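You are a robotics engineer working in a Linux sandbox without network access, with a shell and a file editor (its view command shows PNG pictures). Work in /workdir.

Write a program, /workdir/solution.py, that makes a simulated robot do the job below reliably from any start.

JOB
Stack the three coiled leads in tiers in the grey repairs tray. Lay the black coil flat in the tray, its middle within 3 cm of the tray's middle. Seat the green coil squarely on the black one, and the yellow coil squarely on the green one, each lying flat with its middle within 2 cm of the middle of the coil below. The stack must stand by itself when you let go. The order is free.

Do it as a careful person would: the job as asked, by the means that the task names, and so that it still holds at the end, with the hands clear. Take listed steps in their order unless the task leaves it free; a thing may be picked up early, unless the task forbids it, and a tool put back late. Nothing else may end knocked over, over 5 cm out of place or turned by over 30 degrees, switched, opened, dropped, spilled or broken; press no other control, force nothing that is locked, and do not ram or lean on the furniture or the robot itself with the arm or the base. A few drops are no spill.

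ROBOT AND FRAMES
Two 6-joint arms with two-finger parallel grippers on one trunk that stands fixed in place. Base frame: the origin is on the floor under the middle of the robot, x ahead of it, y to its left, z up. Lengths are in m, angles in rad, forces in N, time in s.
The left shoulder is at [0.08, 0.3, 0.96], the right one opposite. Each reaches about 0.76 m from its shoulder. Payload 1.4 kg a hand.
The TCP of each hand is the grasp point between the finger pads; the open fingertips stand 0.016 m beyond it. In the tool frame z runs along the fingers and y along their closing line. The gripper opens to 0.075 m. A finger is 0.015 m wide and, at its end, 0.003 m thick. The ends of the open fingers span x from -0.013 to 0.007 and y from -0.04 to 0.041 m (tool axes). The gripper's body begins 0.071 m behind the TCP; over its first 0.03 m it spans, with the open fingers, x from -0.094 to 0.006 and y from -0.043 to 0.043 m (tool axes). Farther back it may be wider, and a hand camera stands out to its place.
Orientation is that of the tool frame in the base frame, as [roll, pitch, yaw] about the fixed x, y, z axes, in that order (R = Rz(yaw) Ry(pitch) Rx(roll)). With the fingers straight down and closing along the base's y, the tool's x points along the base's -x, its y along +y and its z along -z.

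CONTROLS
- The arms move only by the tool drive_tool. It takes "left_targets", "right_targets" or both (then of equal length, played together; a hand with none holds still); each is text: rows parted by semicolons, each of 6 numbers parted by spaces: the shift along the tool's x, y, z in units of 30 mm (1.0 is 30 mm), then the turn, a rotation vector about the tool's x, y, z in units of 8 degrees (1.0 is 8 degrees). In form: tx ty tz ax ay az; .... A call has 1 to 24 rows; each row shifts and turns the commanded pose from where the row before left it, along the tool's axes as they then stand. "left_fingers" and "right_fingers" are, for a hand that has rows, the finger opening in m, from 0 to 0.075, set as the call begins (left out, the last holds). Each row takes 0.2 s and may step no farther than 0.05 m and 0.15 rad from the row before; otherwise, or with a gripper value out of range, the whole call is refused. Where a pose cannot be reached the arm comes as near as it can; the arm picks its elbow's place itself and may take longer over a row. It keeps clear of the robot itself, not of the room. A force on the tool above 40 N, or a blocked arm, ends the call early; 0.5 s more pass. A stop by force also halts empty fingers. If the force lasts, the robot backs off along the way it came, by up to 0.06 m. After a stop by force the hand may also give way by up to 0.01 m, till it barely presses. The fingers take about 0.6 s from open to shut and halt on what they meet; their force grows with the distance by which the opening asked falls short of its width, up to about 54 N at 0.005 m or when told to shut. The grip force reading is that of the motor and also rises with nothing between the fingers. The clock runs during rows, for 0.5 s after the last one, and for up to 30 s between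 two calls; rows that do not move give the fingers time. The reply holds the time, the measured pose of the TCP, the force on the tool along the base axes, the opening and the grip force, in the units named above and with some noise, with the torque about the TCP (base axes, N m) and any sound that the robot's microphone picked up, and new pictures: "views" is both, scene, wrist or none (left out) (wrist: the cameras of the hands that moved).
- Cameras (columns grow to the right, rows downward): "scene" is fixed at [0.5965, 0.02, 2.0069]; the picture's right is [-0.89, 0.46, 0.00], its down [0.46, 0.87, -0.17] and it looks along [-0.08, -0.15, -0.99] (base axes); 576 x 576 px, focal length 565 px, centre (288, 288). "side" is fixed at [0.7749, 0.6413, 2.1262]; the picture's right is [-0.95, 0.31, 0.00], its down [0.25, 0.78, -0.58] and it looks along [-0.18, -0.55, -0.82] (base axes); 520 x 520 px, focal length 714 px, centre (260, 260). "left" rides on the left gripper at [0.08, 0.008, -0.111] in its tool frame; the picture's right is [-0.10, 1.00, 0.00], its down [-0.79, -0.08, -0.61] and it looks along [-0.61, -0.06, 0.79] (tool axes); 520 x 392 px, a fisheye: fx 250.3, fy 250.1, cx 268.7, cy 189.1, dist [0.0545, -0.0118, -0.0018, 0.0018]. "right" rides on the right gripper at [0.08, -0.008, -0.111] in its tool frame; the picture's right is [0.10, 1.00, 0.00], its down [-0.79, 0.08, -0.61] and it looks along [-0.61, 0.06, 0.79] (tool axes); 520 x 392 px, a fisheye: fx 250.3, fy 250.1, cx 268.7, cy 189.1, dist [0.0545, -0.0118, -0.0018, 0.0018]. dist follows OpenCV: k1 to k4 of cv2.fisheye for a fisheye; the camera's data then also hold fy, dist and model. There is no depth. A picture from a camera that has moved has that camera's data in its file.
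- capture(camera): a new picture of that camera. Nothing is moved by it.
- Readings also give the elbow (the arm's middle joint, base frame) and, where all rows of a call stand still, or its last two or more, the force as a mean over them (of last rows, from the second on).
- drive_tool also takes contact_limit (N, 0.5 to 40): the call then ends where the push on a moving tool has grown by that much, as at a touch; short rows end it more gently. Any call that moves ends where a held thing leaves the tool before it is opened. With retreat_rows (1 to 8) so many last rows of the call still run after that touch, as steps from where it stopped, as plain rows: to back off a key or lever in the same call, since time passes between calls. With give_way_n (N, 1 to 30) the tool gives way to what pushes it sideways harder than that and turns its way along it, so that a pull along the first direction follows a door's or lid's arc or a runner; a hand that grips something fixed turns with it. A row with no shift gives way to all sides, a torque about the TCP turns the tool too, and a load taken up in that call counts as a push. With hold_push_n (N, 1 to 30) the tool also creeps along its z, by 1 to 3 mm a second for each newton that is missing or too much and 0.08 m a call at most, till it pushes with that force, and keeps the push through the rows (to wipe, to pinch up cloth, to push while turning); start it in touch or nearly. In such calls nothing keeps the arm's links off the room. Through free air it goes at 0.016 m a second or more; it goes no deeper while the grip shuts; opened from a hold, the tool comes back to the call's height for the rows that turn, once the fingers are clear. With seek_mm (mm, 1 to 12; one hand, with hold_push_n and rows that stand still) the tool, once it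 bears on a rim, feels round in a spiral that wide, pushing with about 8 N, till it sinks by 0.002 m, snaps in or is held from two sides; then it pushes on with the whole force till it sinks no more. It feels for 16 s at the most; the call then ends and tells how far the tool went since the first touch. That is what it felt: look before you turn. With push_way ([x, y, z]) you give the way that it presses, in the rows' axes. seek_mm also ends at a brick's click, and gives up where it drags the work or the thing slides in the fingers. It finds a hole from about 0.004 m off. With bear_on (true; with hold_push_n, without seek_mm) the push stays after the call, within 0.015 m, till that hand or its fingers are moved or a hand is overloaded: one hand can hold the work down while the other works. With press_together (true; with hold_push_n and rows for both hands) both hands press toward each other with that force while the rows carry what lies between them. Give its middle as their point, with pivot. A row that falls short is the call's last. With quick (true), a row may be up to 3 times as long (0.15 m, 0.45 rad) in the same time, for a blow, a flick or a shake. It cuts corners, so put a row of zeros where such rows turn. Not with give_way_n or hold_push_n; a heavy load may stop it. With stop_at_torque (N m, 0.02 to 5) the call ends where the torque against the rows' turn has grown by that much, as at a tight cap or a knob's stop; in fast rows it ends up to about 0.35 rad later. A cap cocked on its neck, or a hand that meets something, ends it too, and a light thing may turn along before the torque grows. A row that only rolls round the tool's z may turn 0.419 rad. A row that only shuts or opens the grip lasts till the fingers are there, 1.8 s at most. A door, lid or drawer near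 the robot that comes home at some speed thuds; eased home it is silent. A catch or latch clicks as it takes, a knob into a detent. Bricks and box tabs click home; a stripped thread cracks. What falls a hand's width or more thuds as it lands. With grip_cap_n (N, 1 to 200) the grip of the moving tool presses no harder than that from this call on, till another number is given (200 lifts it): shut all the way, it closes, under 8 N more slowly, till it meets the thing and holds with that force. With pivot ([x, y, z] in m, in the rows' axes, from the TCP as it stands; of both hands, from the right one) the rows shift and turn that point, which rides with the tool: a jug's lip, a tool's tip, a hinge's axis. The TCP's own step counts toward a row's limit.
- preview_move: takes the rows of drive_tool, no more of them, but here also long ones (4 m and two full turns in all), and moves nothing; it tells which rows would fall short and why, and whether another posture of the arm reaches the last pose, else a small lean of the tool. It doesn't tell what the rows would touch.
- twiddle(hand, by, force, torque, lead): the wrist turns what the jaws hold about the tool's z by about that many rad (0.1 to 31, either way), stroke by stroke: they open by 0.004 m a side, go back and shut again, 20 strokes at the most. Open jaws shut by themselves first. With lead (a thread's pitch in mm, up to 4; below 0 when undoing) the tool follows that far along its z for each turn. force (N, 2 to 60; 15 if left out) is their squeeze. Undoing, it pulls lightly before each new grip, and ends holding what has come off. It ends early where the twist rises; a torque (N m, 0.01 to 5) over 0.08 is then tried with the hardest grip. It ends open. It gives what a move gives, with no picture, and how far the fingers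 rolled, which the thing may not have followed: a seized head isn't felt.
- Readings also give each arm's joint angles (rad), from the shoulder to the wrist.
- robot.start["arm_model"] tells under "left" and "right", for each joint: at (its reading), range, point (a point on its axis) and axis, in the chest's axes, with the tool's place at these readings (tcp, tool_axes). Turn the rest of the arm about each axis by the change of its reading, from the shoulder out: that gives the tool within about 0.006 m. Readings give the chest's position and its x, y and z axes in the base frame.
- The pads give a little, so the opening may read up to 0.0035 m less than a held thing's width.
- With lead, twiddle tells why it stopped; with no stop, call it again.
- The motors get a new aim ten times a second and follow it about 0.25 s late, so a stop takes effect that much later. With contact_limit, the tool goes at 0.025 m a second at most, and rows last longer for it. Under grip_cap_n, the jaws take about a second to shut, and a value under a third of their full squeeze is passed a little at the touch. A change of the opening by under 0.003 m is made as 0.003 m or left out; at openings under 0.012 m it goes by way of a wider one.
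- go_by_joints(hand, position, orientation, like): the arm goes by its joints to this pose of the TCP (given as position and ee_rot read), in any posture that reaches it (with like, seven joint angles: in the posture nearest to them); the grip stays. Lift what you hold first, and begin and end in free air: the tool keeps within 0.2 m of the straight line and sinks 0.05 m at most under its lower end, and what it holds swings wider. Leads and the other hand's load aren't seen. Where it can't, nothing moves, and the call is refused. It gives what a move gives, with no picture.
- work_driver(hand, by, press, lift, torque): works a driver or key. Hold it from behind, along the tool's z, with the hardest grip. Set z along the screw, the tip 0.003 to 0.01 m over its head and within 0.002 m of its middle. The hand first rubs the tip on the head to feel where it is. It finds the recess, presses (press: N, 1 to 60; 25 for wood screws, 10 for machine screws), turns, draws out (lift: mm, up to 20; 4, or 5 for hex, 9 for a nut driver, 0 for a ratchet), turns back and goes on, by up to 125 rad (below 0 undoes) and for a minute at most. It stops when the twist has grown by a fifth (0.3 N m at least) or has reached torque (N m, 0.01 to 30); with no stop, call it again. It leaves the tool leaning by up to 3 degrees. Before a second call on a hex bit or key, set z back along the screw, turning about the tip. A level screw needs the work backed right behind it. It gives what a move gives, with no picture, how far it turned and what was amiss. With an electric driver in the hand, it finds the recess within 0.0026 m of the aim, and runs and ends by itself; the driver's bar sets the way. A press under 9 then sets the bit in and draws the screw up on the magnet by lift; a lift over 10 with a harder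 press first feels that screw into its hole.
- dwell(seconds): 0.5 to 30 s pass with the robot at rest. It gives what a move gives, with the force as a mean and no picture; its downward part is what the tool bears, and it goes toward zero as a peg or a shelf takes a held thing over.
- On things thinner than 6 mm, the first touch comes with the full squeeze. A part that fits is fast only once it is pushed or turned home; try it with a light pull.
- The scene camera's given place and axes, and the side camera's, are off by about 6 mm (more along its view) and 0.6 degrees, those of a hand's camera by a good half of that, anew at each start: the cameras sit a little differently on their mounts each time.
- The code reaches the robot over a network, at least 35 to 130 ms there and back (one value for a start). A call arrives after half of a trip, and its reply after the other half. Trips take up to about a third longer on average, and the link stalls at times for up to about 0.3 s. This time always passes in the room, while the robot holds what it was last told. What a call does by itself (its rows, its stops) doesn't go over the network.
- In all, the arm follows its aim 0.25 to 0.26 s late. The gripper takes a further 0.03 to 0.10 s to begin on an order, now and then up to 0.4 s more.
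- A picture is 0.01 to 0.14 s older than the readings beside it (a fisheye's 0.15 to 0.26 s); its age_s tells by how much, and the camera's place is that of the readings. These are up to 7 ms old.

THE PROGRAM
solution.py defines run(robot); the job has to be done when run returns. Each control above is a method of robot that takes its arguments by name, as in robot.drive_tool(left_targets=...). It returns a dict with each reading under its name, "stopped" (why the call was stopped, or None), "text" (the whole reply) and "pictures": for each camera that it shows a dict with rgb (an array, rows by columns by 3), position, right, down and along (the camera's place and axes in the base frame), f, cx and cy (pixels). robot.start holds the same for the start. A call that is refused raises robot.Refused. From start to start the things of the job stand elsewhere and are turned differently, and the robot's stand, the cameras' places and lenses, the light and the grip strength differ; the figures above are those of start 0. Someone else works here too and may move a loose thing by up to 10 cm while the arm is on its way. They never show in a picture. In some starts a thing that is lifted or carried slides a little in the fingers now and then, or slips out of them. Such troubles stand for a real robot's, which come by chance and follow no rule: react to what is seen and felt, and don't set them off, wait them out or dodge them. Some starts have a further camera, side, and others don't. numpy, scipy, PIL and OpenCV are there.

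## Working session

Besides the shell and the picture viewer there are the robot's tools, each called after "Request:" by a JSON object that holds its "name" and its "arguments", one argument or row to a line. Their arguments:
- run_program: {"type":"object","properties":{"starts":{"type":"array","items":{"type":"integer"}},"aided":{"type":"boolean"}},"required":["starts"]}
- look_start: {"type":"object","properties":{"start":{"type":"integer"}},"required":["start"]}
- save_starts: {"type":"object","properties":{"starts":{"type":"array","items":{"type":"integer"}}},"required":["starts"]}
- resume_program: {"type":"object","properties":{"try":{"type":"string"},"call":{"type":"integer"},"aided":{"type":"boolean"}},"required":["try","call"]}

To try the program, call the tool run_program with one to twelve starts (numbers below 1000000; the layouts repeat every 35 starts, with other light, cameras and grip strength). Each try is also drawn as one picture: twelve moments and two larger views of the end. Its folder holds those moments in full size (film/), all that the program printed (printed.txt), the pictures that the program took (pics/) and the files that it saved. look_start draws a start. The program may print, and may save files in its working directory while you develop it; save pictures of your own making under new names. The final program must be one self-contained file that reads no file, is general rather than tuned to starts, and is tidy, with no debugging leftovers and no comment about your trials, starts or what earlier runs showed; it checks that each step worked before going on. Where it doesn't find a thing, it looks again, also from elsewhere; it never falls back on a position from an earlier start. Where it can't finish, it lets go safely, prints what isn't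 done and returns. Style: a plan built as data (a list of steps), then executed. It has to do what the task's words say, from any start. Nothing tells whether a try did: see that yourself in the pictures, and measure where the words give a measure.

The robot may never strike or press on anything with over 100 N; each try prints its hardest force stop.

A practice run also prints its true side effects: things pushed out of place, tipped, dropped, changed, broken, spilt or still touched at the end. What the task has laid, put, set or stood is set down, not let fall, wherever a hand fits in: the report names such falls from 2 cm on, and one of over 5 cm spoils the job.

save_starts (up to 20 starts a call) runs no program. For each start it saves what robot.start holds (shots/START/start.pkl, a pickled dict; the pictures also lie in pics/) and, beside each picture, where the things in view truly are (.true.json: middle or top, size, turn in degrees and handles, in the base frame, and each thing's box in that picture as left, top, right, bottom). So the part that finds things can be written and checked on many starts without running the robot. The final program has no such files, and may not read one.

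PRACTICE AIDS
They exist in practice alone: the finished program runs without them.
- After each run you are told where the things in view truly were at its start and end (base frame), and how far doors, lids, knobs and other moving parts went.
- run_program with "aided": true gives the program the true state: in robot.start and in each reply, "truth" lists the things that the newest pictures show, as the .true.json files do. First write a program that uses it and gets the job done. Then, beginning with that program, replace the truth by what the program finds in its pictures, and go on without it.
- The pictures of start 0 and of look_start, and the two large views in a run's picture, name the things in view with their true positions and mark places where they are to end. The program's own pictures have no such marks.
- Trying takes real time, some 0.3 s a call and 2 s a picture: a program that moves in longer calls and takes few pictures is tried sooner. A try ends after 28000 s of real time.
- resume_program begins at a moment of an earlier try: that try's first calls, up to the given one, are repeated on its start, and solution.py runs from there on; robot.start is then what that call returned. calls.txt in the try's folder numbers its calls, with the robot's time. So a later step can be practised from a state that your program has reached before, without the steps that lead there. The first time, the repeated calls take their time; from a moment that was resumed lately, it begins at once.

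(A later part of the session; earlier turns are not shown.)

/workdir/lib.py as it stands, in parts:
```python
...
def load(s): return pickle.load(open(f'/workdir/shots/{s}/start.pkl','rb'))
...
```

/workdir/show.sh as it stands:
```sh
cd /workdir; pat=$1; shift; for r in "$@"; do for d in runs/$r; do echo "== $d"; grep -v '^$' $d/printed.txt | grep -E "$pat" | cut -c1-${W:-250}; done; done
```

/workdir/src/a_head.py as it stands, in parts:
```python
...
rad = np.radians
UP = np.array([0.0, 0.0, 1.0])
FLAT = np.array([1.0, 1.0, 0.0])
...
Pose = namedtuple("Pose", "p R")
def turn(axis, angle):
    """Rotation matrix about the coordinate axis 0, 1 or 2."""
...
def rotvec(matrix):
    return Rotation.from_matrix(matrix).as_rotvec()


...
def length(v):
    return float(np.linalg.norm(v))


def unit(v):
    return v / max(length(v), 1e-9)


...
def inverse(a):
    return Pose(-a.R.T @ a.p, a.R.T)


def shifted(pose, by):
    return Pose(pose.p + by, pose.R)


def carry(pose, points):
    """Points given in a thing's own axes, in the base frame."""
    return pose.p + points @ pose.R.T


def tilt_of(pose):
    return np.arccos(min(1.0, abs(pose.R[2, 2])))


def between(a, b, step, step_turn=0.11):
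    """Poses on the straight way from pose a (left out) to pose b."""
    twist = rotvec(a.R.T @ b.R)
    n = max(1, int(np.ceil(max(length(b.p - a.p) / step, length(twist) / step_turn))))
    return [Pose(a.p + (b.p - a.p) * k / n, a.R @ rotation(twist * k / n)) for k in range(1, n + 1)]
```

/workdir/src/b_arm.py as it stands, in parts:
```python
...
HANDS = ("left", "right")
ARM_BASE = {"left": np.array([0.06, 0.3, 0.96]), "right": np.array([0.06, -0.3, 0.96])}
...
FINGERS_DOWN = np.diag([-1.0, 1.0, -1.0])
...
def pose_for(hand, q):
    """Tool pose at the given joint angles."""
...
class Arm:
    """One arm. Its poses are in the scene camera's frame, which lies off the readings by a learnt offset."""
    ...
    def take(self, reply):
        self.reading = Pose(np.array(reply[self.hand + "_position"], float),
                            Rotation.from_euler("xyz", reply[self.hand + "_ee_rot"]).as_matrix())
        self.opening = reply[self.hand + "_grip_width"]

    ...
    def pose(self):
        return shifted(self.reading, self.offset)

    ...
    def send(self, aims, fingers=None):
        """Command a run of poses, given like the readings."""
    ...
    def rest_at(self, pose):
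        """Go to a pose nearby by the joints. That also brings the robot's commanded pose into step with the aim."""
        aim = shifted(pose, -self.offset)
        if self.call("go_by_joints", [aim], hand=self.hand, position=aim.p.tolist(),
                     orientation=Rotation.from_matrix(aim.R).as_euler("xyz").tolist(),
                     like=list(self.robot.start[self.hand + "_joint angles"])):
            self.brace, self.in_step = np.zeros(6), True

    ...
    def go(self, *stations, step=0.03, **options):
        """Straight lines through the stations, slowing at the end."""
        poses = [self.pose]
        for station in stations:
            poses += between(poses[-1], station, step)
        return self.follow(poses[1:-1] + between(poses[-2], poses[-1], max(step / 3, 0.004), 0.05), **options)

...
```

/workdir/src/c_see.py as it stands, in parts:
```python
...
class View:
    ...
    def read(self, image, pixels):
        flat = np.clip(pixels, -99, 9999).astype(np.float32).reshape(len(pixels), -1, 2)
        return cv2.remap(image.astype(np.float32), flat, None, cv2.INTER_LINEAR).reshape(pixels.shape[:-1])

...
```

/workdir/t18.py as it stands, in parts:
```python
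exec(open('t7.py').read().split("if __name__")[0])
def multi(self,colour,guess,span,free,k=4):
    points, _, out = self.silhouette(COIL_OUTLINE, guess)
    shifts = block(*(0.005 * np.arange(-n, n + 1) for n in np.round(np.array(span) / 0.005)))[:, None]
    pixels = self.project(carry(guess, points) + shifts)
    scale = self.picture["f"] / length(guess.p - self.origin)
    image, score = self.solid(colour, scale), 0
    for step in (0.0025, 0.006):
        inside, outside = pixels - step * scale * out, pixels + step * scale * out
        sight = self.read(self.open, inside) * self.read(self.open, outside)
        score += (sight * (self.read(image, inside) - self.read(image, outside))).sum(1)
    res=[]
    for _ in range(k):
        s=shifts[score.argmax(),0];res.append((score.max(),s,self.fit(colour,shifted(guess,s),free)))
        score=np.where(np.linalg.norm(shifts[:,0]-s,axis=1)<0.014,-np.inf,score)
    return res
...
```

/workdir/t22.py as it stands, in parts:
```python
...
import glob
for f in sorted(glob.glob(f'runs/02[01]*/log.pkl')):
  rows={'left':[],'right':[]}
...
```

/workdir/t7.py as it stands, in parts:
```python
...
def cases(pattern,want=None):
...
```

```bash
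cd /workdir && cat > t23.py <<'E'
exec(open('lib.py').read())
import glob
for f in sorted(glob.glob(f'runs/{sys.argv[1]}/log.pkl')):
  last=None;print(f)
  for e in pickle.load(open(f,'rb')):
    if e[0]=='follow': last=e
    if e[0]=='search' and 'dist' in e[2] and last[1]==e[1]-1:
      _,n,hand,free,r,q,qa,qr,pre,brace,burden,qs,qfk=last
      P=pose_for(hand,qfk);pic=e[2]
      cam=carry(inverse(P),np.array(pic['position']));al=P.R.T@pic['along']
      print(n,hand[0],(cam*1e3).round(1),al.round(3),'elbow',round(qr[2],2))
E
python t23.py 021_start707; sed -n 55,75p runs/021_start707/calls.txt | cut -c1-200; ls runs/021_start707
```

```text
runs/021_start707/log.pkl
6 l [  80.8    9.2 -109.7] [-0.609 -0.059  0.791] elbow 1.78
10 l [  80.2    8.9 -110.3] [-0.609 -0.057  0.791] elbow 1.4
12 l [  80.3    8.9 -110. ] [-0.61  -0.059  0.791] elbow 1.37
32 r [  79.9   -7.5 -112. ] [-0.608  0.062  0.791] elbow 1.94
34 r [  79.9   -7.6 -112. ] [-0.607  0.062  0.792] elbow 1.81
61 r [  83.2   -7.3 -110.5] [-0.597  0.061  0.8  ] elbow 0.51
65 r [  79.3   -6.7 -112.1] [-0.609  0.063  0.791] elbow 0.68
67 r [  82.5   -8.3 -110.9] [-0.601  0.054  0.798] elbow 0.5
69 r [  82.1   -8.1 -110.7] [-0.602  0.056  0.797] elbow 0.52
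71 r [  79.9   -7.3 -111.8] [-0.608  0.063  0.792] elbow 0.49
76 r [  79.9   -8.  -111.9] [-0.609  0.063  0.79 ] elbow 0.69
78 r [  79.3   -7.9 -111.9] [-0.609  0.06   0.791] elbow 0.52
80 r [  77.1   -9.3 -113. ] [-0.617  0.057  0.785] elbow 0.53
82 r [  76.8   -9.2 -112.9] [-0.616  0.057  0.786] elbow 0.52
87 r [  82.1   -9.4 -110.2] [-0.602  0.053  0.796] elbow 0.63
89 r [  80.3   -7.  -111.8] [-0.607  0.061  0.792] elbow 0.51
91 r [  80.4   -7.1 -111.4] [-0.607  0.06   0.793] elbow 0.55
103 r [  79.3   -7.2 -112. ] [-0.608  0.061  0.791] elbow 0.61
105 r [  79.7   -7.3 -111.7] [-0.608  0.061  0.792] elbow 0.47
107 r [  79.3   -7.2 -111.6] [-0.609  0.061  0.791] elbow 0.55
111 r [  79.8   -7.6 -111.8] [-0.609  0.062  0.791] elbow 0.7
113 r [  81.4   -7.4 -110.8] [-0.602  0.062  0.797] elbow 0.47
117 r [  79.6   -7.6 -111.9] [-0.608  0.061  0.792] elbow 0.7
119 r [  80.    -7.5 -111.5] [-0.606  0.062  0.793] elbow 0.48
123 r [  82.1   -8.2 -111. ] [-0.603  0.062  0.795] elbow 0.62
127 r [  79.8   -7.3 -111.6] [-0.608  0.062  0.791] elbow 0.7
129 r [  79.    -7.3 -112.2] [-0.61   0.061  0.79 ] elbow 0.48
133 r [  80.1   -7.3 -111.3] [-0.608  0.06   0.792] elbow 0.7
135 r [  80.1   -7.5 -111.6] [-0.608  0.062  0.792] elbow 0.52
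137 r [  79.7   -7.2 -111.6] [-0.609  0.062  0.791] elbow 0.58
139 r [  80.    -7.4 -111.9] [-0.607  0.061  0.792] elbow 0.51
144 r [  80.8   -8.1 -111.5] [-0.605  0.061  0.794] elbow 0.62
146 r [  79.9   -7.6 -111.6] [-0.608  0.061  0.792] elbow 0.52
152 r [  80.1   -7.3 -111.8] [-0.608  0.061  0.791] elbow 0.71
154 r [  78.4   -7.8 -111.9] [-0.612  0.062  0.788] elbow 0.53
156 r [  79.4   -7.3 -111.7] [-0.608  0.061  0.791] elbow 0.59
158 r [  78.4   -7.3 -111.9] [-0.613  0.061  0.788] elbow 0.6
55 85.4 s drive_tool
56 87.2 s drive_tool
57 88.6 s drive_tool
58 90.5 s drive_tool
59 93.9 s drive_tool
60 94.0 s capture
61 101.6 s drive_tool
62 101.7 s capture
63 106.7 s drive_tool
64 106.8 s capture
65 114.4 s drive_tool
66 114.6 s capture
67 116.8 s drive_tool
68 117.0 s capture
69 119.4 s drive_tool
70 119.6 s capture
71 121.4 s drive_tool
72 121.5 s capture
73 123.0 s drive_tool
74 127.9 s drive_tool
75 128.0 s capture
calls.txt
film
film.png
log.pkl
pics
printed.txt
solution.py
```

```bash
cd /workdir && cat > x4.py <<'E'


def run(robot):
    np.set_printoptions(precision=0, suppress=True, linewidth=200)
    arm = Arm(robot, "right")
    home = Pose(np.array([0.24, -0.3, 1.01]), turn(1, -rad(12)) @ FINGERS_DOWN)
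    arm.go(shifted(arm.pose, 0.15 * UP - [0.05, 0, 0]), home)
    arm.rest_at(home)
    def show(tag, q):
        out = []
        for k in range(6):
            r = robot.dwell(seconds=0.5); arm.take(r)
            got = np.delete(np.array(r["right_joint angles"]), 2)
            want = pose_for("right", q)
            out.append("%s e%.3f p%+d F%d" % (((arm.reading.p - want.p)[[0, 2]] * 1e3).round().astype(int), got[2], 1e3 * (got[1:4].sum() - q[1:4].sum()), r["right_force"][0]))
        print(tag, " | ".join(out))
    def at(elbow):
        best = min((abs(pose_for("right", np.array([-0.05, l, elbow, rad(41) + np.pi / 2 - l - elbow, 0, 0])).p[2] - 1.0), l) for l in np.arange(0.5, 1.6, 0.002))[1]
        return np.array([-0.05, best, elbow, rad(41) + np.pi / 2 - best - elbow, 0, 0])
    for elbow in (0.9, 0.7, 0.62, 0.55, 0.5, 0.46, 0.43):
        q = at(elbow); P = pose_for("right", q)
        arm.send(between(arm.aim, P, 0.03) + [P])
        print("elbow", elbow, (P.p * 1e3).round(), "first", ((arm.reading.p - P.p) * 1e3).round())
        show("  far ", q)
        Q = pose_for("right", at(elbow + 0.2))
        arm.send(between(arm.aim, Q, 0.01) + [Q]); arm.send(between(arm.aim, P, 0.004) + [P])
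        print("   first", ((arm.reading.p - P.p) * 1e3).round())
        show("  near", q)
        arm.send(between(arm.aim, home, 0.03) + [home])
        print("   home", ((arm.reading.p - home.p) * 1e3).round(), (1e3 * rotvec(arm.reading.R @ home.R.T)).round())
        arm.rest_at(home)
    print("\n" * 3000)
E
cat src/a_head.py src/b_arm.py x4.py > solution.py; python -c "import solution"
```

```text
(no output)
```

Request:
{"name": "run_program", "arguments": {
  "starts": [707,711],
  "aided": true
}}

```text
start 707: the program ran to its end; ended at 181 s after 121 calls; force stops 0; side effects: none; picture: runs/022_start707/film.png
truly, at the start (base frame, m): coiled lead middle [0.514, 0.307, 0.915], turned -65.0 degrees; repairs tray top [0.52, -0.017, 0.904], turned -90.0 degrees; coiled lead middle [0.486, -0.32, 0.915], turned 153.0 degrees; coiled lead middle [0.751, -0.326, 0.915], turned -120.0 degrees; offcut of cable middle [0.388, -0.553, 0.883]; case lid middle [0.132, -0.667, 1.06], turned to 0.0 degrees (shut 0.0, open 88.0); rear case latch middle [0.221, -0.676, 1.174], turned to -0.0 degrees (shut 0.0, open 80.0); microphone case middle [0.149, -0.746, 1.074], turned -168.0 degrees; front case latch middle [0.054, -0.712, 1.174], turned to -0.0 degrees (shut 0.0, open 80.0); channel four level knob middle [0.603, 0.502, 0.944], turned to 110.0 degrees (shut 0.0, open 270.0); channel three level knob middle [0.603, 0.552, 0.944], turned to 160.0 degrees (shut 0.0, open 270.0); repairs tray middle [0.52, -0.017, 0.925], turned -90.0 degrees; channel four bass knob middle [0.646, 0.502, 0.944], turned to 70.0 degrees (shut 0.0, open 270.0); channel three bass knob middle [0.646, 0.552, 0.944], turned to 110.0 degrees (shut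 0.0, open 270.0); channel two level knob middle [0.603, 0.602, 0.944], turned to 135.0 degrees (shut 0.0, open 270.0); manual middle [0.566, -0.72, 0.904], turned -76.0 degrees
truly, at the end (base frame, m): coiled lead middle [0.514, 0.307, 0.915], turned -65.0 degrees; repairs tray top [0.52, -0.017, 0.904], turned -90.0 degrees; coiled lead middle [0.486, -0.32, 0.915], turned 153.0 degrees; coiled lead middle [0.751, -0.326, 0.915], turned -120.0 degrees; offcut of cable middle [0.388, -0.553, 0.883]; channel four level knob middle [0.603, 0.502, 0.944], turned to 110.0 degrees (shut 0.0, open 270.0); case lid middle [0.132, -0.667, 1.06], turned to 0.0 degrees (shut 0.0, open 88.0); channel three level knob middle [0.603, 0.552, 0.944], turned to 160.0 degrees (shut 0.0, open 270.0); repairs tray middle [0.52, -0.017, 0.925], turned -90.0 degrees; channel four bass knob middle [0.646, 0.502, 0.944], turned to 70.0 degrees (shut 0.0, open 270.0); rear case latch middle [0.221, -0.676, 1.174], turned to -0.0 degrees (shut 0.0, open 80.0); channel three bass knob middle [0.646, 0.552, 0.944], turned to 110.0 degrees (shut 0.0, open 270.0); channel two level knob middle [0.603, 0.602, 0.944], turned to 135.0 degrees (shut 0.0, open 270.0); channel four treble knob middle [0.689, 0.502, 0.944], turned to 135.0 degrees (shut 0.0, open 270.0)
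truly, parts that move: case lid turns from 0 (shut) to 88 (open) degrees: 0 at the start, 0 to 0 on the way, 0 at the end; rear case latch turns from 0 (shut) to 80 (open) degrees: -0 at the start, -0 to -0 on the way, -0 at the end; front case latch turns from 0 (shut) to 80 (open) degrees: -0 at the start, -0 to -0 on the way, -0 at the end; channel four level knob turns from 0 (shut) to 270 (open) degrees: 110 at the start, 110 to 110 on the way, 110 at the end; channel three level knob turns from 0 (shut) to 270 (open) degrees: 160 at the start, 160 to 160 on the way, 160 at the end; channel four bass knob turns from 0 (shut) to 270 (open) degrees: 70 at the start, 70 to 70 on the way, 70 at the end; channel three bass knob turns from 0 (shut) to 270 (open) degrees: 110 at the start, 110 to 110 on the way, 110 at the end; channel two level knob turns from 0 (shut) to 270 (open) degrees: 135 at the start, 135 to 135 on the way, 135 at the end

start 711: the program ran to its end; ended at 178 s after 121 calls; force stops 0; side effects: none; picture: runs/022_start711/film.png
truly, at the start (base frame, m): coiled lead middle [0.395, 0.197, 0.915], turned -178.0 degrees; repairs tray top [0.52, -0.095, 0.904], turned -90.0 degrees; coiled lead middle [0.457, -0.339, 0.918], turned -91.0 degrees; coiled lead middle [0.8, -0.286, 0.915], turned -138.0 degrees; case lid middle [0.132, -0.567, 1.06], turned to 0.0 degrees (shut 0.0, open 88.0); rear case latch middle [0.221, -0.576, 1.174], turned to -0.0 degrees (shut 0.0, open 80.0); offcut of cable middle [0.389, -0.446, 0.887]; microphone case middle [0.149, -0.646, 1.074], turned -168.0 degrees; channel four level knob middle [0.603, 0.424, 0.944], turned to 110.0 degrees (shut 0.0, open 270.0); channel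 three level knob middle [0.603, 0.474, 0.944], turned to 160.0 degrees (shut 0.0, open 270.0); foil pack middle [0.21, -0.655, 0.715], turned -80.0 degrees; channel four bass knob middle [0.646, 0.424, 0.944], turned to 70.0 degrees (shut 0.0, open 270.0); channel two level knob middle [0.603, 0.524, 0.944], turned to 135.0 degrees (shut 0.0, open 270.0); manual middle [0.566, -0.62, 0.904], turned -76.0 degrees; channel three bass knob middle [0.646, 0.474, 0.944], turned to 110.0 degrees (shut 0.0, open 270.0); remote control middle [0.576, -0.65, 0.915], turned -20.0 degrees
truly, at the end (base frame, m): coiled lead middle [0.395, 0.197, 0.915], turned -178.0 degrees; repairs tray top [0.52, -0.095, 0.904], turned -90.0 degrees; coiled lead middle [0.457, -0.339, 0.918], turned -91.0 degrees; coiled lead middle [0.8, -0.286, 0.915], turned -138.0 degrees; offcut of cable middle [0.389, -0.446, 0.887]; case lid middle [0.134, -0.568, 1.06], turned to 0.4 degrees (shut 0.0, open 88.0); rear case latch middle [0.223, -0.579, 1.174], turned to 0.1 degrees (shut 0.0, open 80.0); channel four level knob middle [0.603, 0.424, 0.944], turned to 110.0 degrees (shut 0.0, open 270.0); channel three level knob middle [0.603, 0.474, 0.944], turned to 160.0 degrees (shut 0.0, open 270.0); repairs tray middle [0.52, -0.095, 0.925], turned -90.0 degrees; channel four bass knob middle [0.646, 0.424, 0.944], turned to 70.0 degrees (shut 0.0, open 270.0); channel two level knob middle [0.603, 0.524, 0.944], turned to 135.0 degrees (shut 0.0, open 270.0); microphone case middle [0.15, -0.648, 1.074], turned -169.0 degrees; channel three bass knob middle [0.646, 0.474, 0.944], turned to 110.0 degrees (shut 0.0, open 270.0); channel one level knob middle [0.603, 0.574, 0.944], turned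 to 70.0 degrees (shut 0.0, open 270.0); channel four treble knob middle [0.689, 0.424, 0.944], turned to 135.0 degrees (shut 0.0, open 270.0)
truly, parts that move: case lid turns from 0 (shut) to 88 (open) degrees: 0 at the start, 0 to 0.4 on the way, 0.4 at the end; rear case latch turns from 0 (shut) to 80 (open) degrees: -0 at the start, -0 to 0.1 on the way, 0.1 at the end; channel four level knob turns from 0 (shut) to 270 (open) degrees: 110 at the start, 110 to 110 on the way, 110 at the end; channel three level knob turns from 0 (shut) to 270 (open) degrees: 160 at the start, 160 to 160 on the way, 160 at the end; channel four bass knob turns from 0 (shut) to 270 (open) degrees: 70 at the start, 70 to 70 on the way, 70 at the end; channel two level knob turns from 0 (shut) to 270 (open) degrees: 135 at the start, 135 to 135 on the way, 135 at the end; channel three bass knob turns from 0 (shut) to 270 (open) degrees: 110 at the start, 110 to 110 on the way, 110 at the end; channel one level knob turns from 0 (shut) to 270 (open) degrees: 70 at the start, 70 to 70 on the way, 70 at the end
```

```bash
cd /workdir && sh show.sh . '022*'; cat runs/022_start711/calls.txt | head -30
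```

```text
== runs/022_start707
elbow 0.9 [ 662. -330. 1000.] first [-2.  1.  2.]
  far  [-2  2] e0.941 p-12 F-8 | [-2  2] e0.941 p-12 F-8 | [-2  2] e0.941 p-12 F-7 | [-2  2] e0.941 p-12 F-8 | [-2  2] e0.941 p-12 F-7 | [-2  2] e0.939 p-12 F-6
   first [-1.  0.  6.]
  near [-1  6] e0.925 p-17 F-8 | [-1  6] e0.925 p-17 F-7 | [-1  6] e0.925 p-17 F-7 | [-1  6] e0.925 p-17 F-7 | [-1  6] e0.925 p-17 F-6 | [0 6] e0.923 p-19 F-6
   home [2. 0. 2.] [-0. -8.  4.]
elbow 0.7 [ 678. -331. 1000.] first [ 3.  1. 13.]
  far  [ 1 11] e0.693 p-22 F-13 | [ 1 11] e0.693 p-22 F-13 | [ 1 11] e0.693 p-22 F-12 | [ 1 11] e0.691 p-24 F-12 | [ 1 11] e0.691 p-22 F-12 | [ 1 11] e0.691 p-22 F-11
   first [-0.  1.  5.]
  near [0 5] e0.717 p-14 F-8 | [0 5] e0.717 p-14 F-8 | [0 5] e0.717 p-11 F-7 | [0 5] e0.717 p-11 F-8 | [0 5] e0.716 p-12 F-7 | [0 5] e0.716 p-12 F-8
   home [ 2. -2. -0.] [-0. -6. -2.]
elbow 0.62 [ 683. -331. 1000.] first [ 1.  0. 13.]
  far  [-1  9] e0.639 p-15 F-12 | [-1  9] e0.637 p-17 F-12 | [-1  9] e0.637 p-17 F-11 | [-1  9] e0.637 p-15 F-11 | [-1  9] e0.637 p-15 F-12 | [-1  9] e0.635 p-17 F-10
   first [-1.  1.  1.]
  near [-1  3] e0.642 p-7 F-11 | [-1  3] e0.642 p-7 F-10 | [-1  3] e0.642 p-5 F-10 | [-1  3] e0.641 p-6 F-10 | [-1  3] e0.641 p-6 F-10 | [0 3] e0.641 p-6 F-9
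   home [1. 1. 1.] [ 2. -4. -1.]
elbow 0.55 [ 687. -331. 1000.] first [ 0.  2. 14.]
  far  [-1  5] e0.583 p-8 F-13 | [0 8] e0.574 p-17 F-13 | [0 8] e0.572 p-19 F-11 | [0 8] e0.572 p-19 F-12 | [0 8] e0.572 p-17 F-11 | [0 8] e0.572 p-17 F-12
   first [-1.  1. -1.]
  near [0 2] e0.569 p-5 F-9 | [0 2] e0.567 p-7 F-10 | [0 2] e0.567 p-7 F-8 | [0 2] e0.567 p-7 F-9 | [0 3] e0.567 p-7 F-9 | [0 3] e0.567 p-7 F-8
   home [7. 1. 4.] [  2. -25.  -1.]
elbow 0.5 [ 689. -331. 1000.] first [-0.  1. 15.]
  far  [-1  4] e0.548 p-8 F-12 | [-1  7] e0.539 p-17 F-10 | [0 7] e0.539 p-17 F-10 | [0 7] e0.538 p-18 F-11 | [0 7] e0.538 p-18 F-11 | [0 8] e0.538 p-18 F-9
   first [ 2.  1. 14.]
  near [ 1 11] e0.510 p-23 F-11 | [ 1 11] e0.510 p-23 F-12 | [ 1 11] e0.510 p-23 F-12 | [ 1 11] e0.508 p-25 F-11 | [ 1 11] e0.508 p-24 F-10 | [ 1 11] e0.508 p-24 F-11
   home [ 5. -1.  3.] [  1. -15.   2.]
elbow 0.46 [ 690. -332. 1000.] first [ 1.  2. 13.]
  far  [-2  7] e0.510 p-13 F-13 | [-2  7] e0.510 p-13 F-12 | [-1 10] e0.501 p-22 F-11 | [-1 10] e0.501 p-22 F-11 | [ 0 10] e0.501 p-22 F-11 | [ 0 10] e0.501 p-20 F-11
   first [-0.  2. 10.]
  near [0 6] e0.497 p-14 F-11 | [0 6] e0.497 p-14 F-10 | [0 6] e0.497 p-14 F-10 | [0 6] e0.496 p-15 F-9 | [0 6] e0.496 p-15 F-10 | [0 6] e0.496 p-15 F-10
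   home [ 4. -2.  3.] [  1. -20.  -0.]
elbow 0.43 [ 691. -332. 1000.] first [-0.  1. 13.]
  far  [-1  6] e0.483 p-12 F-12 | [-2  6] e0.480 p-11 F-12 | [-5 -7] e0.513 p+22 F-28 | [-5 -7] e0.513 p+22 F-28 | [-5 -7] e0.513 p+22 F-28 | [-5 -7] e0.513 p+22 F-28
   first [ 1.  1. 17.]
  near [-2  4] e0.497 p-5 F-18 | [-2  4] e0.497 p-5 F-17 | [-2  4] e0.497 p-5 F-17 | [-2  3] e0.497 p-5 F-17 | [-2  3] e0.497 p-5 F-17 | [-2  3] e0.497 p-5 F-17
   home [ 5. -1.  4.] [ -2. -20.  -2.]
== runs/022_start711
elbow 0.9 [ 662. -330. 1000.] first [-3.  3.  2.]
  far  [-3  2] e0.913 p+2 F-7 | [-3  3] e0.913 p+2 F-8 | [-3  3] e0.913 p+2 F-7 | [-3  3] e0.913 p+2 F-7 | [-3  3] e0.913 p+2 F-7 | [-3  3] e0.913 p+2 F-6
   first [-0.  2.  5.]
  near [0 5] e0.908 p-11 F-7 | [0 5] e0.908 p-11 F-6 | [0 5] e0.908 p-11 F-5 | [0 5] e0.908 p-11 F-6 | [0 5] e0.908 p-11 F-6 | [0 5] e0.906 p-13 F-6
   home [ 0. -0.  2.] [ 1. -7.  2.]
elbow 0.7 [ 678. -331. 1000.] first [-1.  0.  8.]
  far  [-1  8] e0.679 p-5 F3 | [-1  8] e0.679 p-5 F2 | [-1  7] e0.679 p-5 F2 | [-1  7] e0.679 p-5 F1 | [-1  7] e0.679 p-5 F2 | [-1  7] e0.677 p-5 F0
   first [-0. -1.  5.]
  near [0 5] e0.700 p-8 F-8 | [0 5] e0.700 p-8 F-7 | [0 5] e0.700 p-8 F-7 | [0 5] e0.700 p-8 F-7 | [0 5] e0.700 p-8 F-7 | [0 5] e0.700 p-8 F-7
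   home [ 2. -1.  2.] [ 2. -9.  1.]
elbow 0.62 [ 683. -331. 1000.] first [-1.  2. 13.]
  far  [ 0 12] e0.593 p-18 F-1 | [ 0 12] e0.593 p-16 F-1 | [ 0 12] e0.593 p-16 F0 | [ 0 12] e0.593 p-16 F0 | [-1 12] e0.593 p-16 F0 | [-1 12] e0.595 p-14 F-1
   first [-0.  1.  3.]
  near [0 3] e0.623 p-5 F-6 | [0 3] e0.623 p-5 F-6 | [0 3] e0.621 p-7 F-5 | [0 3] e0.621 p-7 F-5 | [0 3] e0.621 p-7 F-5 | [0 3] e0.621 p-7 F-6
   home [5. 3. 0.] [ 4. -9. -1.]
elbow 0.55 [ 687. -331. 1000.] first [-0.  2. 11.]
  far  [-1 10] e0.508 p-10 F2 | [-1 10] e0.508 p-10 F4 | [-1  7] e0.522 p-5 F2 | [-1  7] e0.522 p-5 F0 | [-1  7] e0.522 p-5 F1 | [-1  7] e0.522 p-5 F0
   first [1. 2. 8.]
  near [1 8] e0.546 p-17 F-1 | [1 8] e0.548 p-15 F0 | [1 8] e0.546 p-15 F-2 | [1 8] e0.546 p-15 F-1 | [1 8] e0.546 p-15 F-2 | [1 8] e0.546 p-15 F-2
   home [ 3. -1.  1.] [ 2. -7.  2.]
elbow 0.5 [ 689. -331. 1000.] first [-1.  0.  0.]
  far  [-2 -1] e0.503 p+9 F7 | [-2 -1] e0.503 p+7 F6 | [-2 -2] e0.503 p+7 F7 | [-2 -2] e0.504 p+8 F6 | [-2 -2] e0.504 p+8 F6 | [-2 -2] e0.504 p+8 F6
   first [-1.  1.  9.]
  near [-1  9] e0.499 p-13 F-1 | [-1  9] e0.499 p-13 F0 | [-1  9] e0.499 p-13 F-1 | [-1  8] e0.499 p-13 F-2 | [-1  8] e0.499 p-13 F-1 | [-1  8] e0.499 p-13 F-1
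   home [ 2. -2.  2.] [ -2. -13.  -2.]
elbow 0.46 [ 690. -332. 1000.] first [-2.  2. -6.]
  far  [ -1 -10] e0.377 p+28 F7 | [ -1 -10] e0.379 p+30 F8 | [ -1 -10] e0.379 p+30 F6 | [ -1 -10] e0.379 p+28 F7 | [ -1 -10] e0.379 p+28 F7 | [ -1 -10] e0.379 p+28 F7
   first [ 0.  1. 10.]
  near [0 8] e0.433 p-12 F3 | [0 8] e0.433 p-12 F2 | [0 8] e0.433 p-12 F2 | [0 8] e0.435 p-10 F3 | [0 8] e0.435 p-10 F1 | [0 8] e0.435 p-10 F2
   home [ 2. -2.  0.] [ 2. -9.  1.]
elbow 0.43 [ 691. -332. 1000.] first [-3.  3. -8.]
  far  [-1 -8] e0.405 p+22 F7 | [-1 -8] e0.407 p+20 F7 | [-1 -8] e0.407 p+20 F7 | [-1 -8] e0.407 p+20 F7 | [-1 -8] e0.407 p+20 F7 | [-1 -8] e0.407 p+20 F7
   first [2. 1. 6.]
  near [1 3] e0.386 p-8 F3 | [1 3] e0.386 p-8 F3 | [1 3] e0.387 p-7 F2 | [1 3] e0.387 p-7 F2 | [1 3] e0.387 p-7 F2 | [1 3] e0.387 p-7 F2
   home [4. 2. 1.] [ -0. -11.   6.]
1 5.4 s drive_tool
2 6.2 s go_by_joints
3 10.1 s drive_tool
4 11.1 s dwell
5 12.2 s dwell
6 13.3 s dwell
7 14.4 s dwell
8 15.5 s dwell
9 16.6 s dwell
10 18.1 s drive_tool
11 20.1 s drive_tool
12 21.1 s dwell
13 22.2 s dwell
14 23.3 s dwell
15 24.4 s dwell
16 25.5 s dwell
17 26.6 s dwell
18 30.4 s drive_tool
19 31.2 s go_by_joints
20 35.1 s drive_tool
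21 36.2 s dwell
22 37.3 s dwell
23 38.4 s dwell
24 39.5 s dwell
25 40.6 s dwell
26 41.6 s dwell
27 42.9 s drive_tool
28 44.7 s drive_tool
29 45.8 s dwell
30 46.9 s dwell
```

View /workdir/runs/022_start711/film.png

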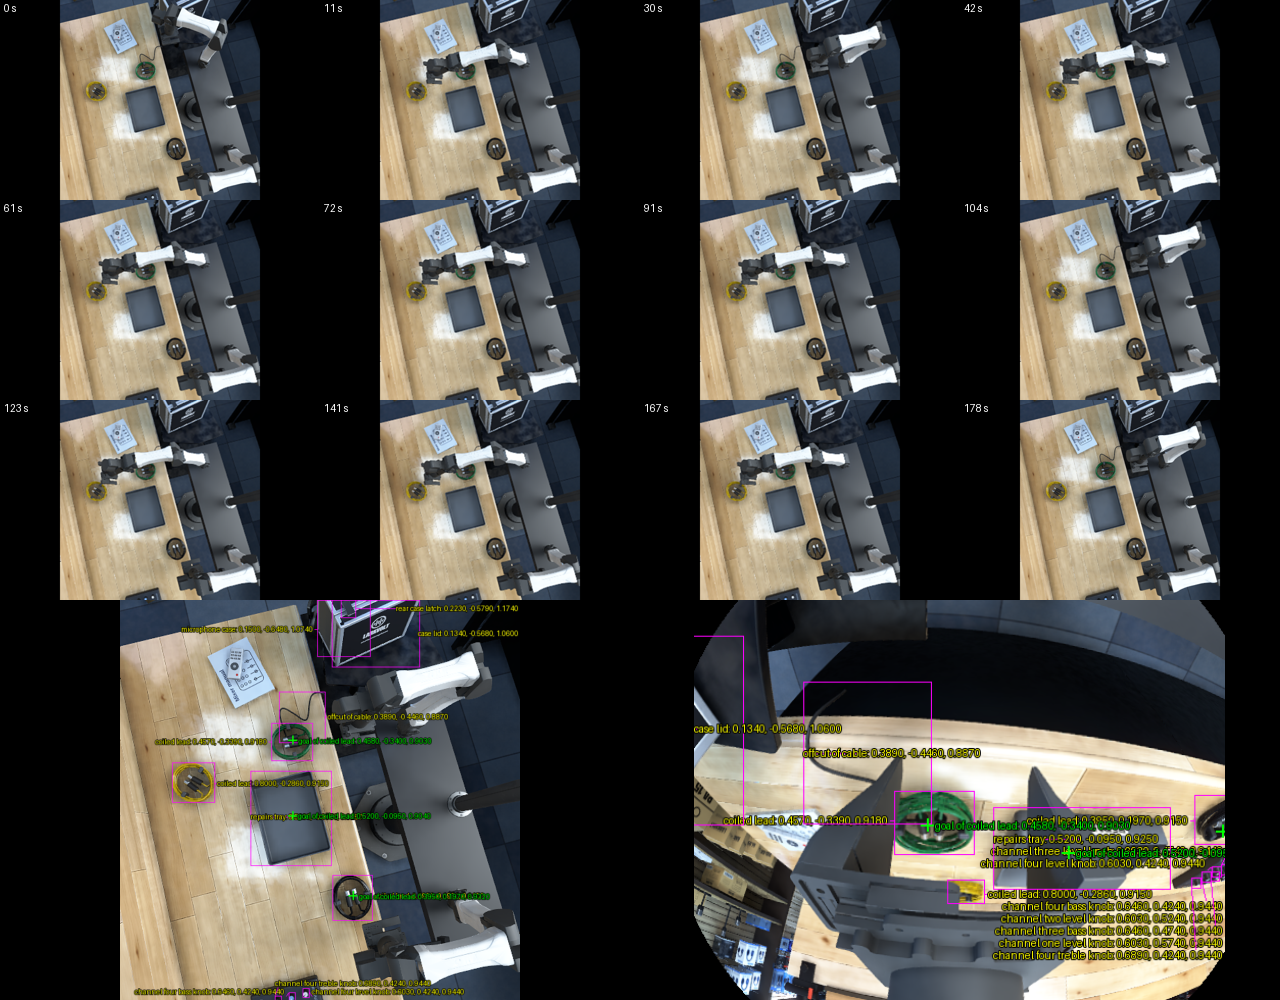

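```bash
cd /workdir && cat > t24.py <<'E'
exec(open('lib.py').read())
for s in range(35):
    st=load(s);T=json.load(open(f'/workdir/shots/{s}/pics/000_scene.true.json'))['things']
    lid=[t for t in T if t['name']=='case lid']
    print(s,*[(np.array(st[h+'_position'])*1e3).round().astype(int).tolist() for h in HANDS],*[np.array(st[h+'_joint angles']).round(1).tolist() for h in HANDS[1:]],np.round(st['left_joint angles'][0],1),lid and lid[0].get('centre'))
E
python t24.py; ls runs/021_start711/film; grep -v '^$' runs/021_start711/printed.txt | head -5 | cut -c1-200; head -8 runs/021_start711/calls.txt
```

```text
0 [307, 301, 885] [306, -300, 884] [0.0, 0.1, 0.0, 2.1, 0.9, 1.6, -0.0] 0.0 [0.182, -0.667, 1.06]
1 [272, 457, 888] [308, -300, 885] [0.0, 0.1, 0.0, 2.1, 0.9, 1.6, -0.0] -0.5 [0.182, -0.567, 1.06]
2 [307, 302, 885] [294, -376, 884] [-0.3, 0.1, 0.0, 2.1, 0.9, 1.6, -0.3] -0.0 []
3 [306, 300, 885] [306, -302, 885] [-0.0, 0.1, 0.0, 2.1, 0.9, 1.6, -0.0] -0.0 [0.182, -0.667, 1.06]
4 [309, 300, 885] [307, -300, 885] [-0.0, 0.1, 0.0, 2.1, 0.9, 1.6, -0.0] 0.0 [0.232, -0.667, 1.06]
5 [306, 300, 884] [306, -300, 884] [0.0, 0.1, 0.0, 2.1, 0.9, 1.6, -0.0] 0.0 []
6 [306, 302, 1033] [236, -464, 1035] [-0.6, 0.0, 0.0, 1.6, 1.5, 1.6, -0.6] -0.0 [0.132, -0.767, 1.06]
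7 [306, 300, 1032] [241, -467, 1034] [-0.6, 0.0, 0.0, 1.6, 1.5, 1.6, -0.6] -0.0 [0.132, -0.667, 1.06]
8 [306, 299, 1034] [237, -465, 1034] [-0.6, 0.0, 0.0, 1.6, 1.5, 1.6, -0.6] 0.0 [0.132, -0.667, 1.06]
9 [236, 463, 1034] [237, -463, 1035] [-0.6, 0.0, 0.0, 1.6, 1.5, 1.6, -0.6] -0.6 [0.132, -0.567, 1.06]
10 [252, 501, 1030] [237, -463, 1034] [-0.6, 0.0, 0.0, 1.6, 1.5, 1.6, -0.6] -0.7 [0.132, -0.567, 1.06]
11 [305, 300, 1033] [238, -460, 1033] [-0.6, 0.0, 0.0, 1.6, 1.5, 1.6, -0.6] -0.0 [0.132, -0.567, 1.06]
12 [303, 303, 887] [303, -300, 884] [0.0, 0.1, 0.0, 2.1, 0.9, 1.6, -0.0] -0.0 []
13 [307, 298, 1033] [237, -462, 1034] [-0.6, 0.0, 0.0, 1.6, 1.5, 1.6, -0.6] 0.0 [0.132, -0.567, 1.06]
14 [307, 298, 885] [292, -378, 884] [-0.3, 0.1, 0.0, 2.1, 0.9, 1.6, -0.3] 0.0 [0.182, -0.617, 1.06]
15 [306, 301, 886] [308, -301, 886] [-0.0, 0.1, 0.0, 2.1, 0.9, 1.6, -0.0] -0.0 [0.182, -0.617, 1.06]
16 [303, 300, 890] [293, -378, 884] [-0.3, 0.1, 0.0, 2.1, 0.9, 1.6, -0.3] 0.0 [0.182, -0.667, 1.06]
17 [306, 300, 1033] [237, -463, 1034] [-0.6, 0.0, 0.0, 1.6, 1.5, 1.6, -0.6] 0.0 [0.132, -0.567, 1.06]
18 [323, 541, 887] [306, -300, 884] [-0.0, 0.1, 0.0, 2.1, 0.9, 1.6, -0.0] -0.7 [0.182, -0.517, 1.06]
19 [305, 300, 1033] [236, -463, 1035] [-0.6, 0.0, 0.0, 1.6, 1.5, 1.6, -0.6] 0.0 [0.132, -0.617, 1.06]
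20 [308, 301, 885] [306, -300, 884] [0.0, 0.1, 0.0, 2.1, 0.9, 1.6, -0.0] 0.0 []
21 [306, 300, 884] [293, -376, 884] [-0.3, 0.1, 0.0, 2.1, 0.9, 1.6, -0.3] 0.0 [0.182, -0.667, 1.06]
22 [294, 566, 886] [302, -301, 884] [0.0, 0.1, 0.0, 2.1, 0.9, 1.6, -0.0] -0.8 [0.182, -0.567, 1.06]
23 [272, 583, 888] [307, -299, 885] [0.0, 0.1, 0.0, 2.1, 0.9, 1.6, -0.0] -0.8 []
24 [304, 302, 887] [307, -302, 884] [-0.0, 0.1, 0.0, 2.1, 0.9, 1.6, -0.0] -0.0 [0.182, -0.567, 1.06]
25 [306, 298, 1033] [236, -462, 1034] [-0.6, 0.0, 0.0, 1.6, 1.5, 1.6, -0.6] 0.0 [0.132, -0.867, 1.06]
26 [306, 298, 1032] [238, -462, 1034] [-0.6, 0.0, 0.0, 1.6, 1.5, 1.6, -0.6] 0.0 [0.132, -0.667, 1.06]
27 [306, 300, 886] [307, -301, 885] [-0.0, 0.1, 0.0, 2.1, 0.9, 1.6, -0.0] -0.0 [0.182, -0.567, 1.06]
28 [307, 301, 1032] [238, -461, 1033] [-0.6, 0.0, 0.0, 1.6, 1.5, 1.6, -0.6] 0.0 [0.132, -0.617, 1.06]
29 [307, 300, 1034] [236, -461, 1034] [-0.6, 0.0, 0.0, 1.6, 1.5, 1.6, -0.6] -0.0 [0.132, -0.567, 1.06]
30 [308, 297, 1033] [237, -462, 1034] [-0.6, 0.0, 0.0, 1.6, 1.5, 1.6, -0.6] 0.0 [0.132, -0.567, 1.06]
31 [324, 540, 888] [306, -300, 884] [-0.0, 0.1, 0.0, 2.1, 0.9, 1.6, -0.0] -0.7 []
32 [307, 300, 885] [308, -302, 885] [-0.0, 0.1, 0.0, 2.1, 0.9, 1.6, -0.0] -0.0 [0.182, -0.617, 1.06]
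33 [306, 300, 1033] [237, -463, 1035] [-0.6, 0.0, 0.0, 1.6, 1.5, 1.6, -0.6] -0.0 [0.132, -0.567, 1.06]
34 [306, 300, 1034] [237, -462, 1034] [-0.6, 0.0, 0.0, 1.6, 1.5, 1.6, -0.6] -0.0 [0.132, -0.567, 1.06]
00_0s.png
01_21s.png
02_29s.png
03_45s.png
04_63s.png
05_82s.png
06_93s.png
07_111s.png
08_134s.png
09_158s.png
10_170s.png
11_185s.png
SURVEY call 5 t7 tray [525 -88] T[520 -95 925] tilt 0 | black [399 205 915] t0 T[395 197 915] tilt 0 | green [463 -333 915] t0 T[457 -339 918] tilt 3 | yellow [809 -280 915] t0 T[800 -286 915] tilt 0
 TAKE left black angle -155 pitch 47 reach 0.332
    see@7 wrist black d [12 -38 17] [ 4.  7. -0.] q0.62 s0.90 
     go [451 228 968] err [0 0 1] F [-3.3, 0.0, -1.8] w 0.0421 
    see@9 wrist black d [16 -51 -7] [-2.  2. -0.] q0.88 s0.95 
1 2.4 s drive_tool
2 3.2 s go_by_joints
3 6.2 s drive_tool
4 7.1 s go_by_joints
5 7.2 s capture
6 13.9 s drive_tool
7 14.1 s capture
8 16.1 s drive_tool
```

```bash
cd /workdir && cat > t25.py <<'E'
exec(open('lib.py').read())
import glob
rows=[]
for f in sorted(glob.glob(f'runs/0[12][0189]*/log.pkl')):
  if f[5:8] in('010','011'): continue
  for e in pickle.load(open(f,'rb')):
    if e[0]=='follow': last=e
    if e[0]=='search' and 'dist' in e[2]:
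      _,n,pic,origin,m,c,g,a,r,q,tr=e[:11]
      if q[0]<.85: continue
      off=origin-pic['position'];d=r[0]-g[0];tot=off-d
      hand=last[2];P=pose_for(hand,last[-1]);w=(P.p-ARM_BASE[hand])*FLAT
      if length(d)>.012: continue
      rows.append((length(w)-.02,tot@unit(w),tot[2],np.degrees(tilt_of(P)),np.degrees(length(rotvec(r[1]@g[1].T)))))
rows=np.array(rows)
for a,b in zip(np.arange(.3,.7,.05),np.arange(.35,.75,.05)):
    x=rows[(rows[:,0]>=a)&(rows[:,0]<b)]
    if len(x): print('%.2f'%a,len(x),'out %.0f±%.0f'%(1e3*x[:,1].mean(),1e3*x[:,1].std()),'z %.0f±%.0f'%(1e3*x[:,2].mean(),1e3*x[:,2].std()),'[%.0f %.0f]'%(1e3*x[:,2].min(),1e3*x[:,2].max()),'tilt max %.1f'%x[:,4].max())
E
python t25.py
```

```text
0.35 7 out -8±8 z -7±9 [-19 2] tilt max 5.8
0.40 44 out 0±9 z -2±6 [-17 9] tilt max 6.2
0.45 51 out -1±10 z -3±7 [-17 11] tilt max 5.4
0.50 53 out -1±15 z -4±6 [-21 7] tilt max 6.5
0.55 62 out 4±11 z -4±9 [-32 7] tilt max 7.0
0.60 20 out -8±12 z -14±15 [-41 6] tilt max 5.2
0.65 30 out 3±10 z -5±10 [-33 10] tilt max 5.3
```

```bash
cd /workdir && cat > t26.py <<'E'
exec(open('t7.py').read().split("if __name__")[0])
src=open('t18.py').read();exec(src[src.index('def multi'):src.rindex('if __name__')])
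from multiprocessing import Pool
def one(pat):
  out=[]
  for d,n,v,c,g,a,r,q,tr in cases(pat,lambda w,c,n,d:w):
    fs=multi(v,c,g,(.03,.03,.035),a[1],k=4)
    out.append((d[5:],n,c,r.p-g.p,q,[(sc,f.pose.p-g.p,np.degrees(length(rotvec(f.pose.R@g.R.T))),f.quality,f.shown) for sc,s,f in fs]))
  return out
pats=[os.path.basename(os.path.dirname(f)) for f in sorted(glob.glob('runs/01[5-9]*/log.pkl')+glob.glob('runs/02[01]*/log.pkl'))]
with Pool(6) as p: R=sum(p.map(one,pats),[])
pickle.dump(R,open('t26.pkl','wb'));print(len(R))
E
nproc; time OMP_NUM_THREADS=1 python t26.py
cat > t27.py <<'E'
import pickle,numpy as np
R=pickle.load(open('t26.pkl','rb'))
for d,n,c,old,q,fs in R:
    f=max(fs[:3],key=lambda f:f[3]*f[4]**.3)
    if np.linalg.norm(f[1]-old)>.005 or f[2]>7.5 or f[3]<.7:
        print(d,n,c,'old',(old*1e3).round().astype(int),'%.2f'%q[0],*['|%s%.0f %s t%.0f q%.2f s%.2f'%('*' if g is f else ' ',g[0],(g[1]*1e3).round().astype(int),*g[2:]) for g in fs[:3]])
E
python t27.py
```

```text
2
599
017_start10 35 black old [  0   6 -25] 0.98 | 64 [  3   5 -27] t16 q0.95 s0.82 |*56 [  2   5 -26] t17 q0.98 s0.80 | 47 [  3   5 -27] t17 q0.95 s0.82
017_start13 77 yellow old [ 5 14 -6] 0.82 | 75 [ 5 14 -6] t3 q0.82 s0.83 |*66 [ 3  5 -3] t3 q0.81 s0.88 | 64 [ 6 15 -7] t3 q0.80 s0.83
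017_start13 80 yellow old [-3 -9  3] 0.81 | 71 [-3 -9  3] t3 q0.81 s0.88 |*68 [0 1 0] t2 q0.82 s0.83 | 62 [ 5 12 -9] t0 q0.66 s0.88
017_start16 18 black old [-1  0  2] 0.89 |*52 [-1  0  2] t10 q0.89 s0.72 | 39 [ -2  -9 -20] t13 q0.72 s0.90 | 37 [ 11 -24 -27] t8 q0.74 s0.87
017_start16 52 black old [-4  0  2] 0.72 | 52 [-1 -6 -5] t8 q0.71 s0.77 | 50 [-2 -3  8] t13 q0.87 s0.72 |*49 [-3 -2  8] t10 q0.91 s0.72
017_start16 55 black old [-2  3 11] 0.92 |*55 [-2  3 11] t12 q0.92 s0.70 | 46 [ 1 -2 -4] t3 q0.68 s0.75 | 42 [ 3 -5 -6] t4 q0.71 s0.77
017_start16 58 black old [  7  -8 -15] 0.88 | 55 [ 12 -14 -19] t17 q0.89 s0.77 | 53 [  6  -7 -14] t16 q0.95 s0.75 |*47 [  6  -6 -13] t15 q0.97 s0.75
017_start6 85 yellow old [ 14   6 -23] 0.74 | 55 [ 14   6 -23] t13 q0.74 s0.92 |*54 [-1  0  1] t7 q0.93 s0.80 | 53 [0 0 0] t7 q0.93 s0.80
017_start6 88 yellow old [15  1 -2] 0.75 | 75 [15  1 -2] t3 q0.75 s0.93 | 75 [22  3 -5] t4 q0.68 s0.95 |*74 [ 9  1 -1] t2 q0.76 s0.92
018_start28 47 green old [  8 -17 -13] 0.85 | 48 [  8 -17 -13] t2 q0.85 s0.50 |*47 [ 3 -8 -9] t4 q0.95 s0.45 | 38 [-1 -1 -6] t5 q0.93 s0.45
018_start28 57 green old [  5 -11  14] 0.45 |*45 [-8 30 19] t3 q0.88 s0.52 | 39 [  5 -11  14] t2 q0.45 s0.95 | 34 [-7 30 18] t4 q0.87 s0.50
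019_start25 52 green old [ 26 -22  -6] 0.19 | 21 [ 26 -22  -6] t1 q0.19 s1.00 | 19 [ 12 -22   4] t1 q0.17 s1.00 |*17 [-23  34 -33] t2 q0.45 s0.52
019_start25 56 green old [30  5 -8] 0.13 | 13 [30  5 -8] t0 q0.13 s0.95 |*13 [ 11  27 -31] t1 q0.18 s0.77 | 13 [ 0 22  4] t1 q0.11 s0.93
019_start25 60 green old [-17 -34  10] 0.19 |*29 [-35   9 -25] t3 q0.62 s0.42 | 27 [-29  -4 -31] t4 q0.60 s0.45 | 23 [-28   0 -29] t4 q0.60 s0.45
019_start25 64 green old [-45  42  14] 0.62 |*43 [-45  42  14] t1 q0.62 s0.77 | 35 [-25  24  20] t4 q0.31 s0.88 | 33 [-28  38  12] t5 q0.48 s0.87
019_start26 7 black old [-23  28  19] 0.53 | 31 [-20  24  22] t1 q0.53 s0.80 |*23 [-17  21  25] t2 q0.53 s0.78 | 20 [-21  15  25] t3 q0.51 s0.82
019_start26 23 black old [ -1  22 -11] 0.67 | 68 [ -1  22 -11] t3 q0.67 s1.00 |*52 [-3  3  0] t6 q0.67 s1.00 | 52 [-3  4  0] t6 q0.65 s1.00
019_start26 27 black old [ 0 23 -5] 0.65 | 67 [ 0 23 -5] t3 q0.65 s1.00 |*53 [ 0 23 -5] t3 q0.67 s1.00 | 52 [ 0 17 -2] t4 q0.63 s1.00
019_start26 34 black old [ -2 -17   3] 0.65 | 51 [ -2 -17   3] t3 q0.65 s0.82 |*40 [ -1 -25  11] t7 q0.83 s0.72 | 40 [-2  7 -3] t4 q0.44 s1.00
019_start26 36 black old [ 2 21  1] 0.65 | 63 [ 2 21  1] t4 q0.65 s0.97 |*52 [ 0 19  2] t3 q0.67 s0.97 | 48 [ 3 30 -4] t5 q0.66 s0.97
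019_start26 38 black old [ -2 -27  10] 0.86 |*43 [ -2 -27  10] t9 q0.86 s0.63 | 38 [ -2 -18   0] t3 q0.76 s0.70 | 38 [-2 10 -7] t6 q0.47 s1.00
020_start43 102 yellow old [13 37 19] 0.85 | 53 [ 2 29 31] t7 q0.91 s0.68 | 52 [ 0 28 32] t6 q0.94 s0.68 |*41 [-1 28 32] t6 q0.94 s0.68
020_start48 7 black old [35 21 16] 0.21 | 17 [22 23 15] t2 q0.19 s0.90 | 15 [10 24 20] t1 q0.17 s0.90 |*13 [35 21 16] t2 q0.21 s0.92
021_start706 31 green old [15 29  2] 0.23 |*25 [40 21 31] t7 q0.54 s0.80 | 20 [26 19 34] t8 q0.43 s0.82 | 18 [40 20 30] t6 q0.49 s0.82
021_start707 62 yellow old [-30 -30 -15] 0.00 | 14 [ 36 -21  52] t3 q0.91 s0.93 |*9 [ 35 -21  52] t4 q0.92 s0.93 | 7 [ 25 -16  56] t2 q0.74 s0.90
021_start707 66 yellow old [28  0 13] 0.95 |*62 [18  3 34] t6 q0.97 s0.77 | 59 [17  3 35] t5 q0.97 s0.77 | 30 [17  3 34] t5 q0.97 s0.77
021_start707 68 yellow old [ 8  1 12] 0.93 |*55 [ 6  1 12] t9 q0.93 s1.00 | 51 [18  3  9] t8 q0.87 s1.00 | 50 [ 9  2 11] t9 q0.92 s1.00
021_start707 108 yellow old [ 29 -16  -4] 0.22 | 74 [-16   2 -39] t1 q0.92 s0.87 | 37 [-16   2 -39] t1 q0.91 s0.87 |*37 [-16   2 -39] t1 q0.93 s0.87
021_start707 114 yellow old [30  1 23] 0.93 |*52 [31  1 22] t10 q0.92 s0.98 | 36 [33  1 21] t10 q0.87 s1.00 | 33 [30  1 22] t10 q0.91 s0.98
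021_start707 120 yellow old [35  4 13] 0.86 | 49 [27  4 34] t7 q0.72 s0.92 |*43 [18 -1 42] t10 q0.91 s0.90 | 29 [38  5 12] t12 q0.82 s1.00
021_start707 124 yellow old [43  0  6] 0.86 |*53 [23  2 36] t7 q1.00 s0.83 | 52 [22  2 36] t7 q0.99 s0.85 | 32 [43  0  6] t14 q0.86 s1.00
021_start707 130 yellow old [42  2  6] 0.84 |*48 [18  1 42] t8 q0.95 s0.90 | 27 [42  2  6] t15 q0.84 s1.00 | 26 [19 15  2] t3 q0.26 s0.92
021_start707 145 yellow old [40 -1  8] 0.85 | 54 [23  2 37] t7 q1.00 s0.83 |*39 [22  2 37] t7 q1.00 s0.83 | 32 [40 -1  8] t14 q0.85 s1.00
021_start711 7 black old [ 12 -38  17] 0.62 | 36 [  7 -22  23] t10 q0.59 s0.90 | 36 [  9 -26  22] t11 q0.62 s0.90 |*33 [ 24 -69   6] t2 q0.87 s0.88
real	0m40.154s
user	1m14.385s
sys	0m2.077s
```

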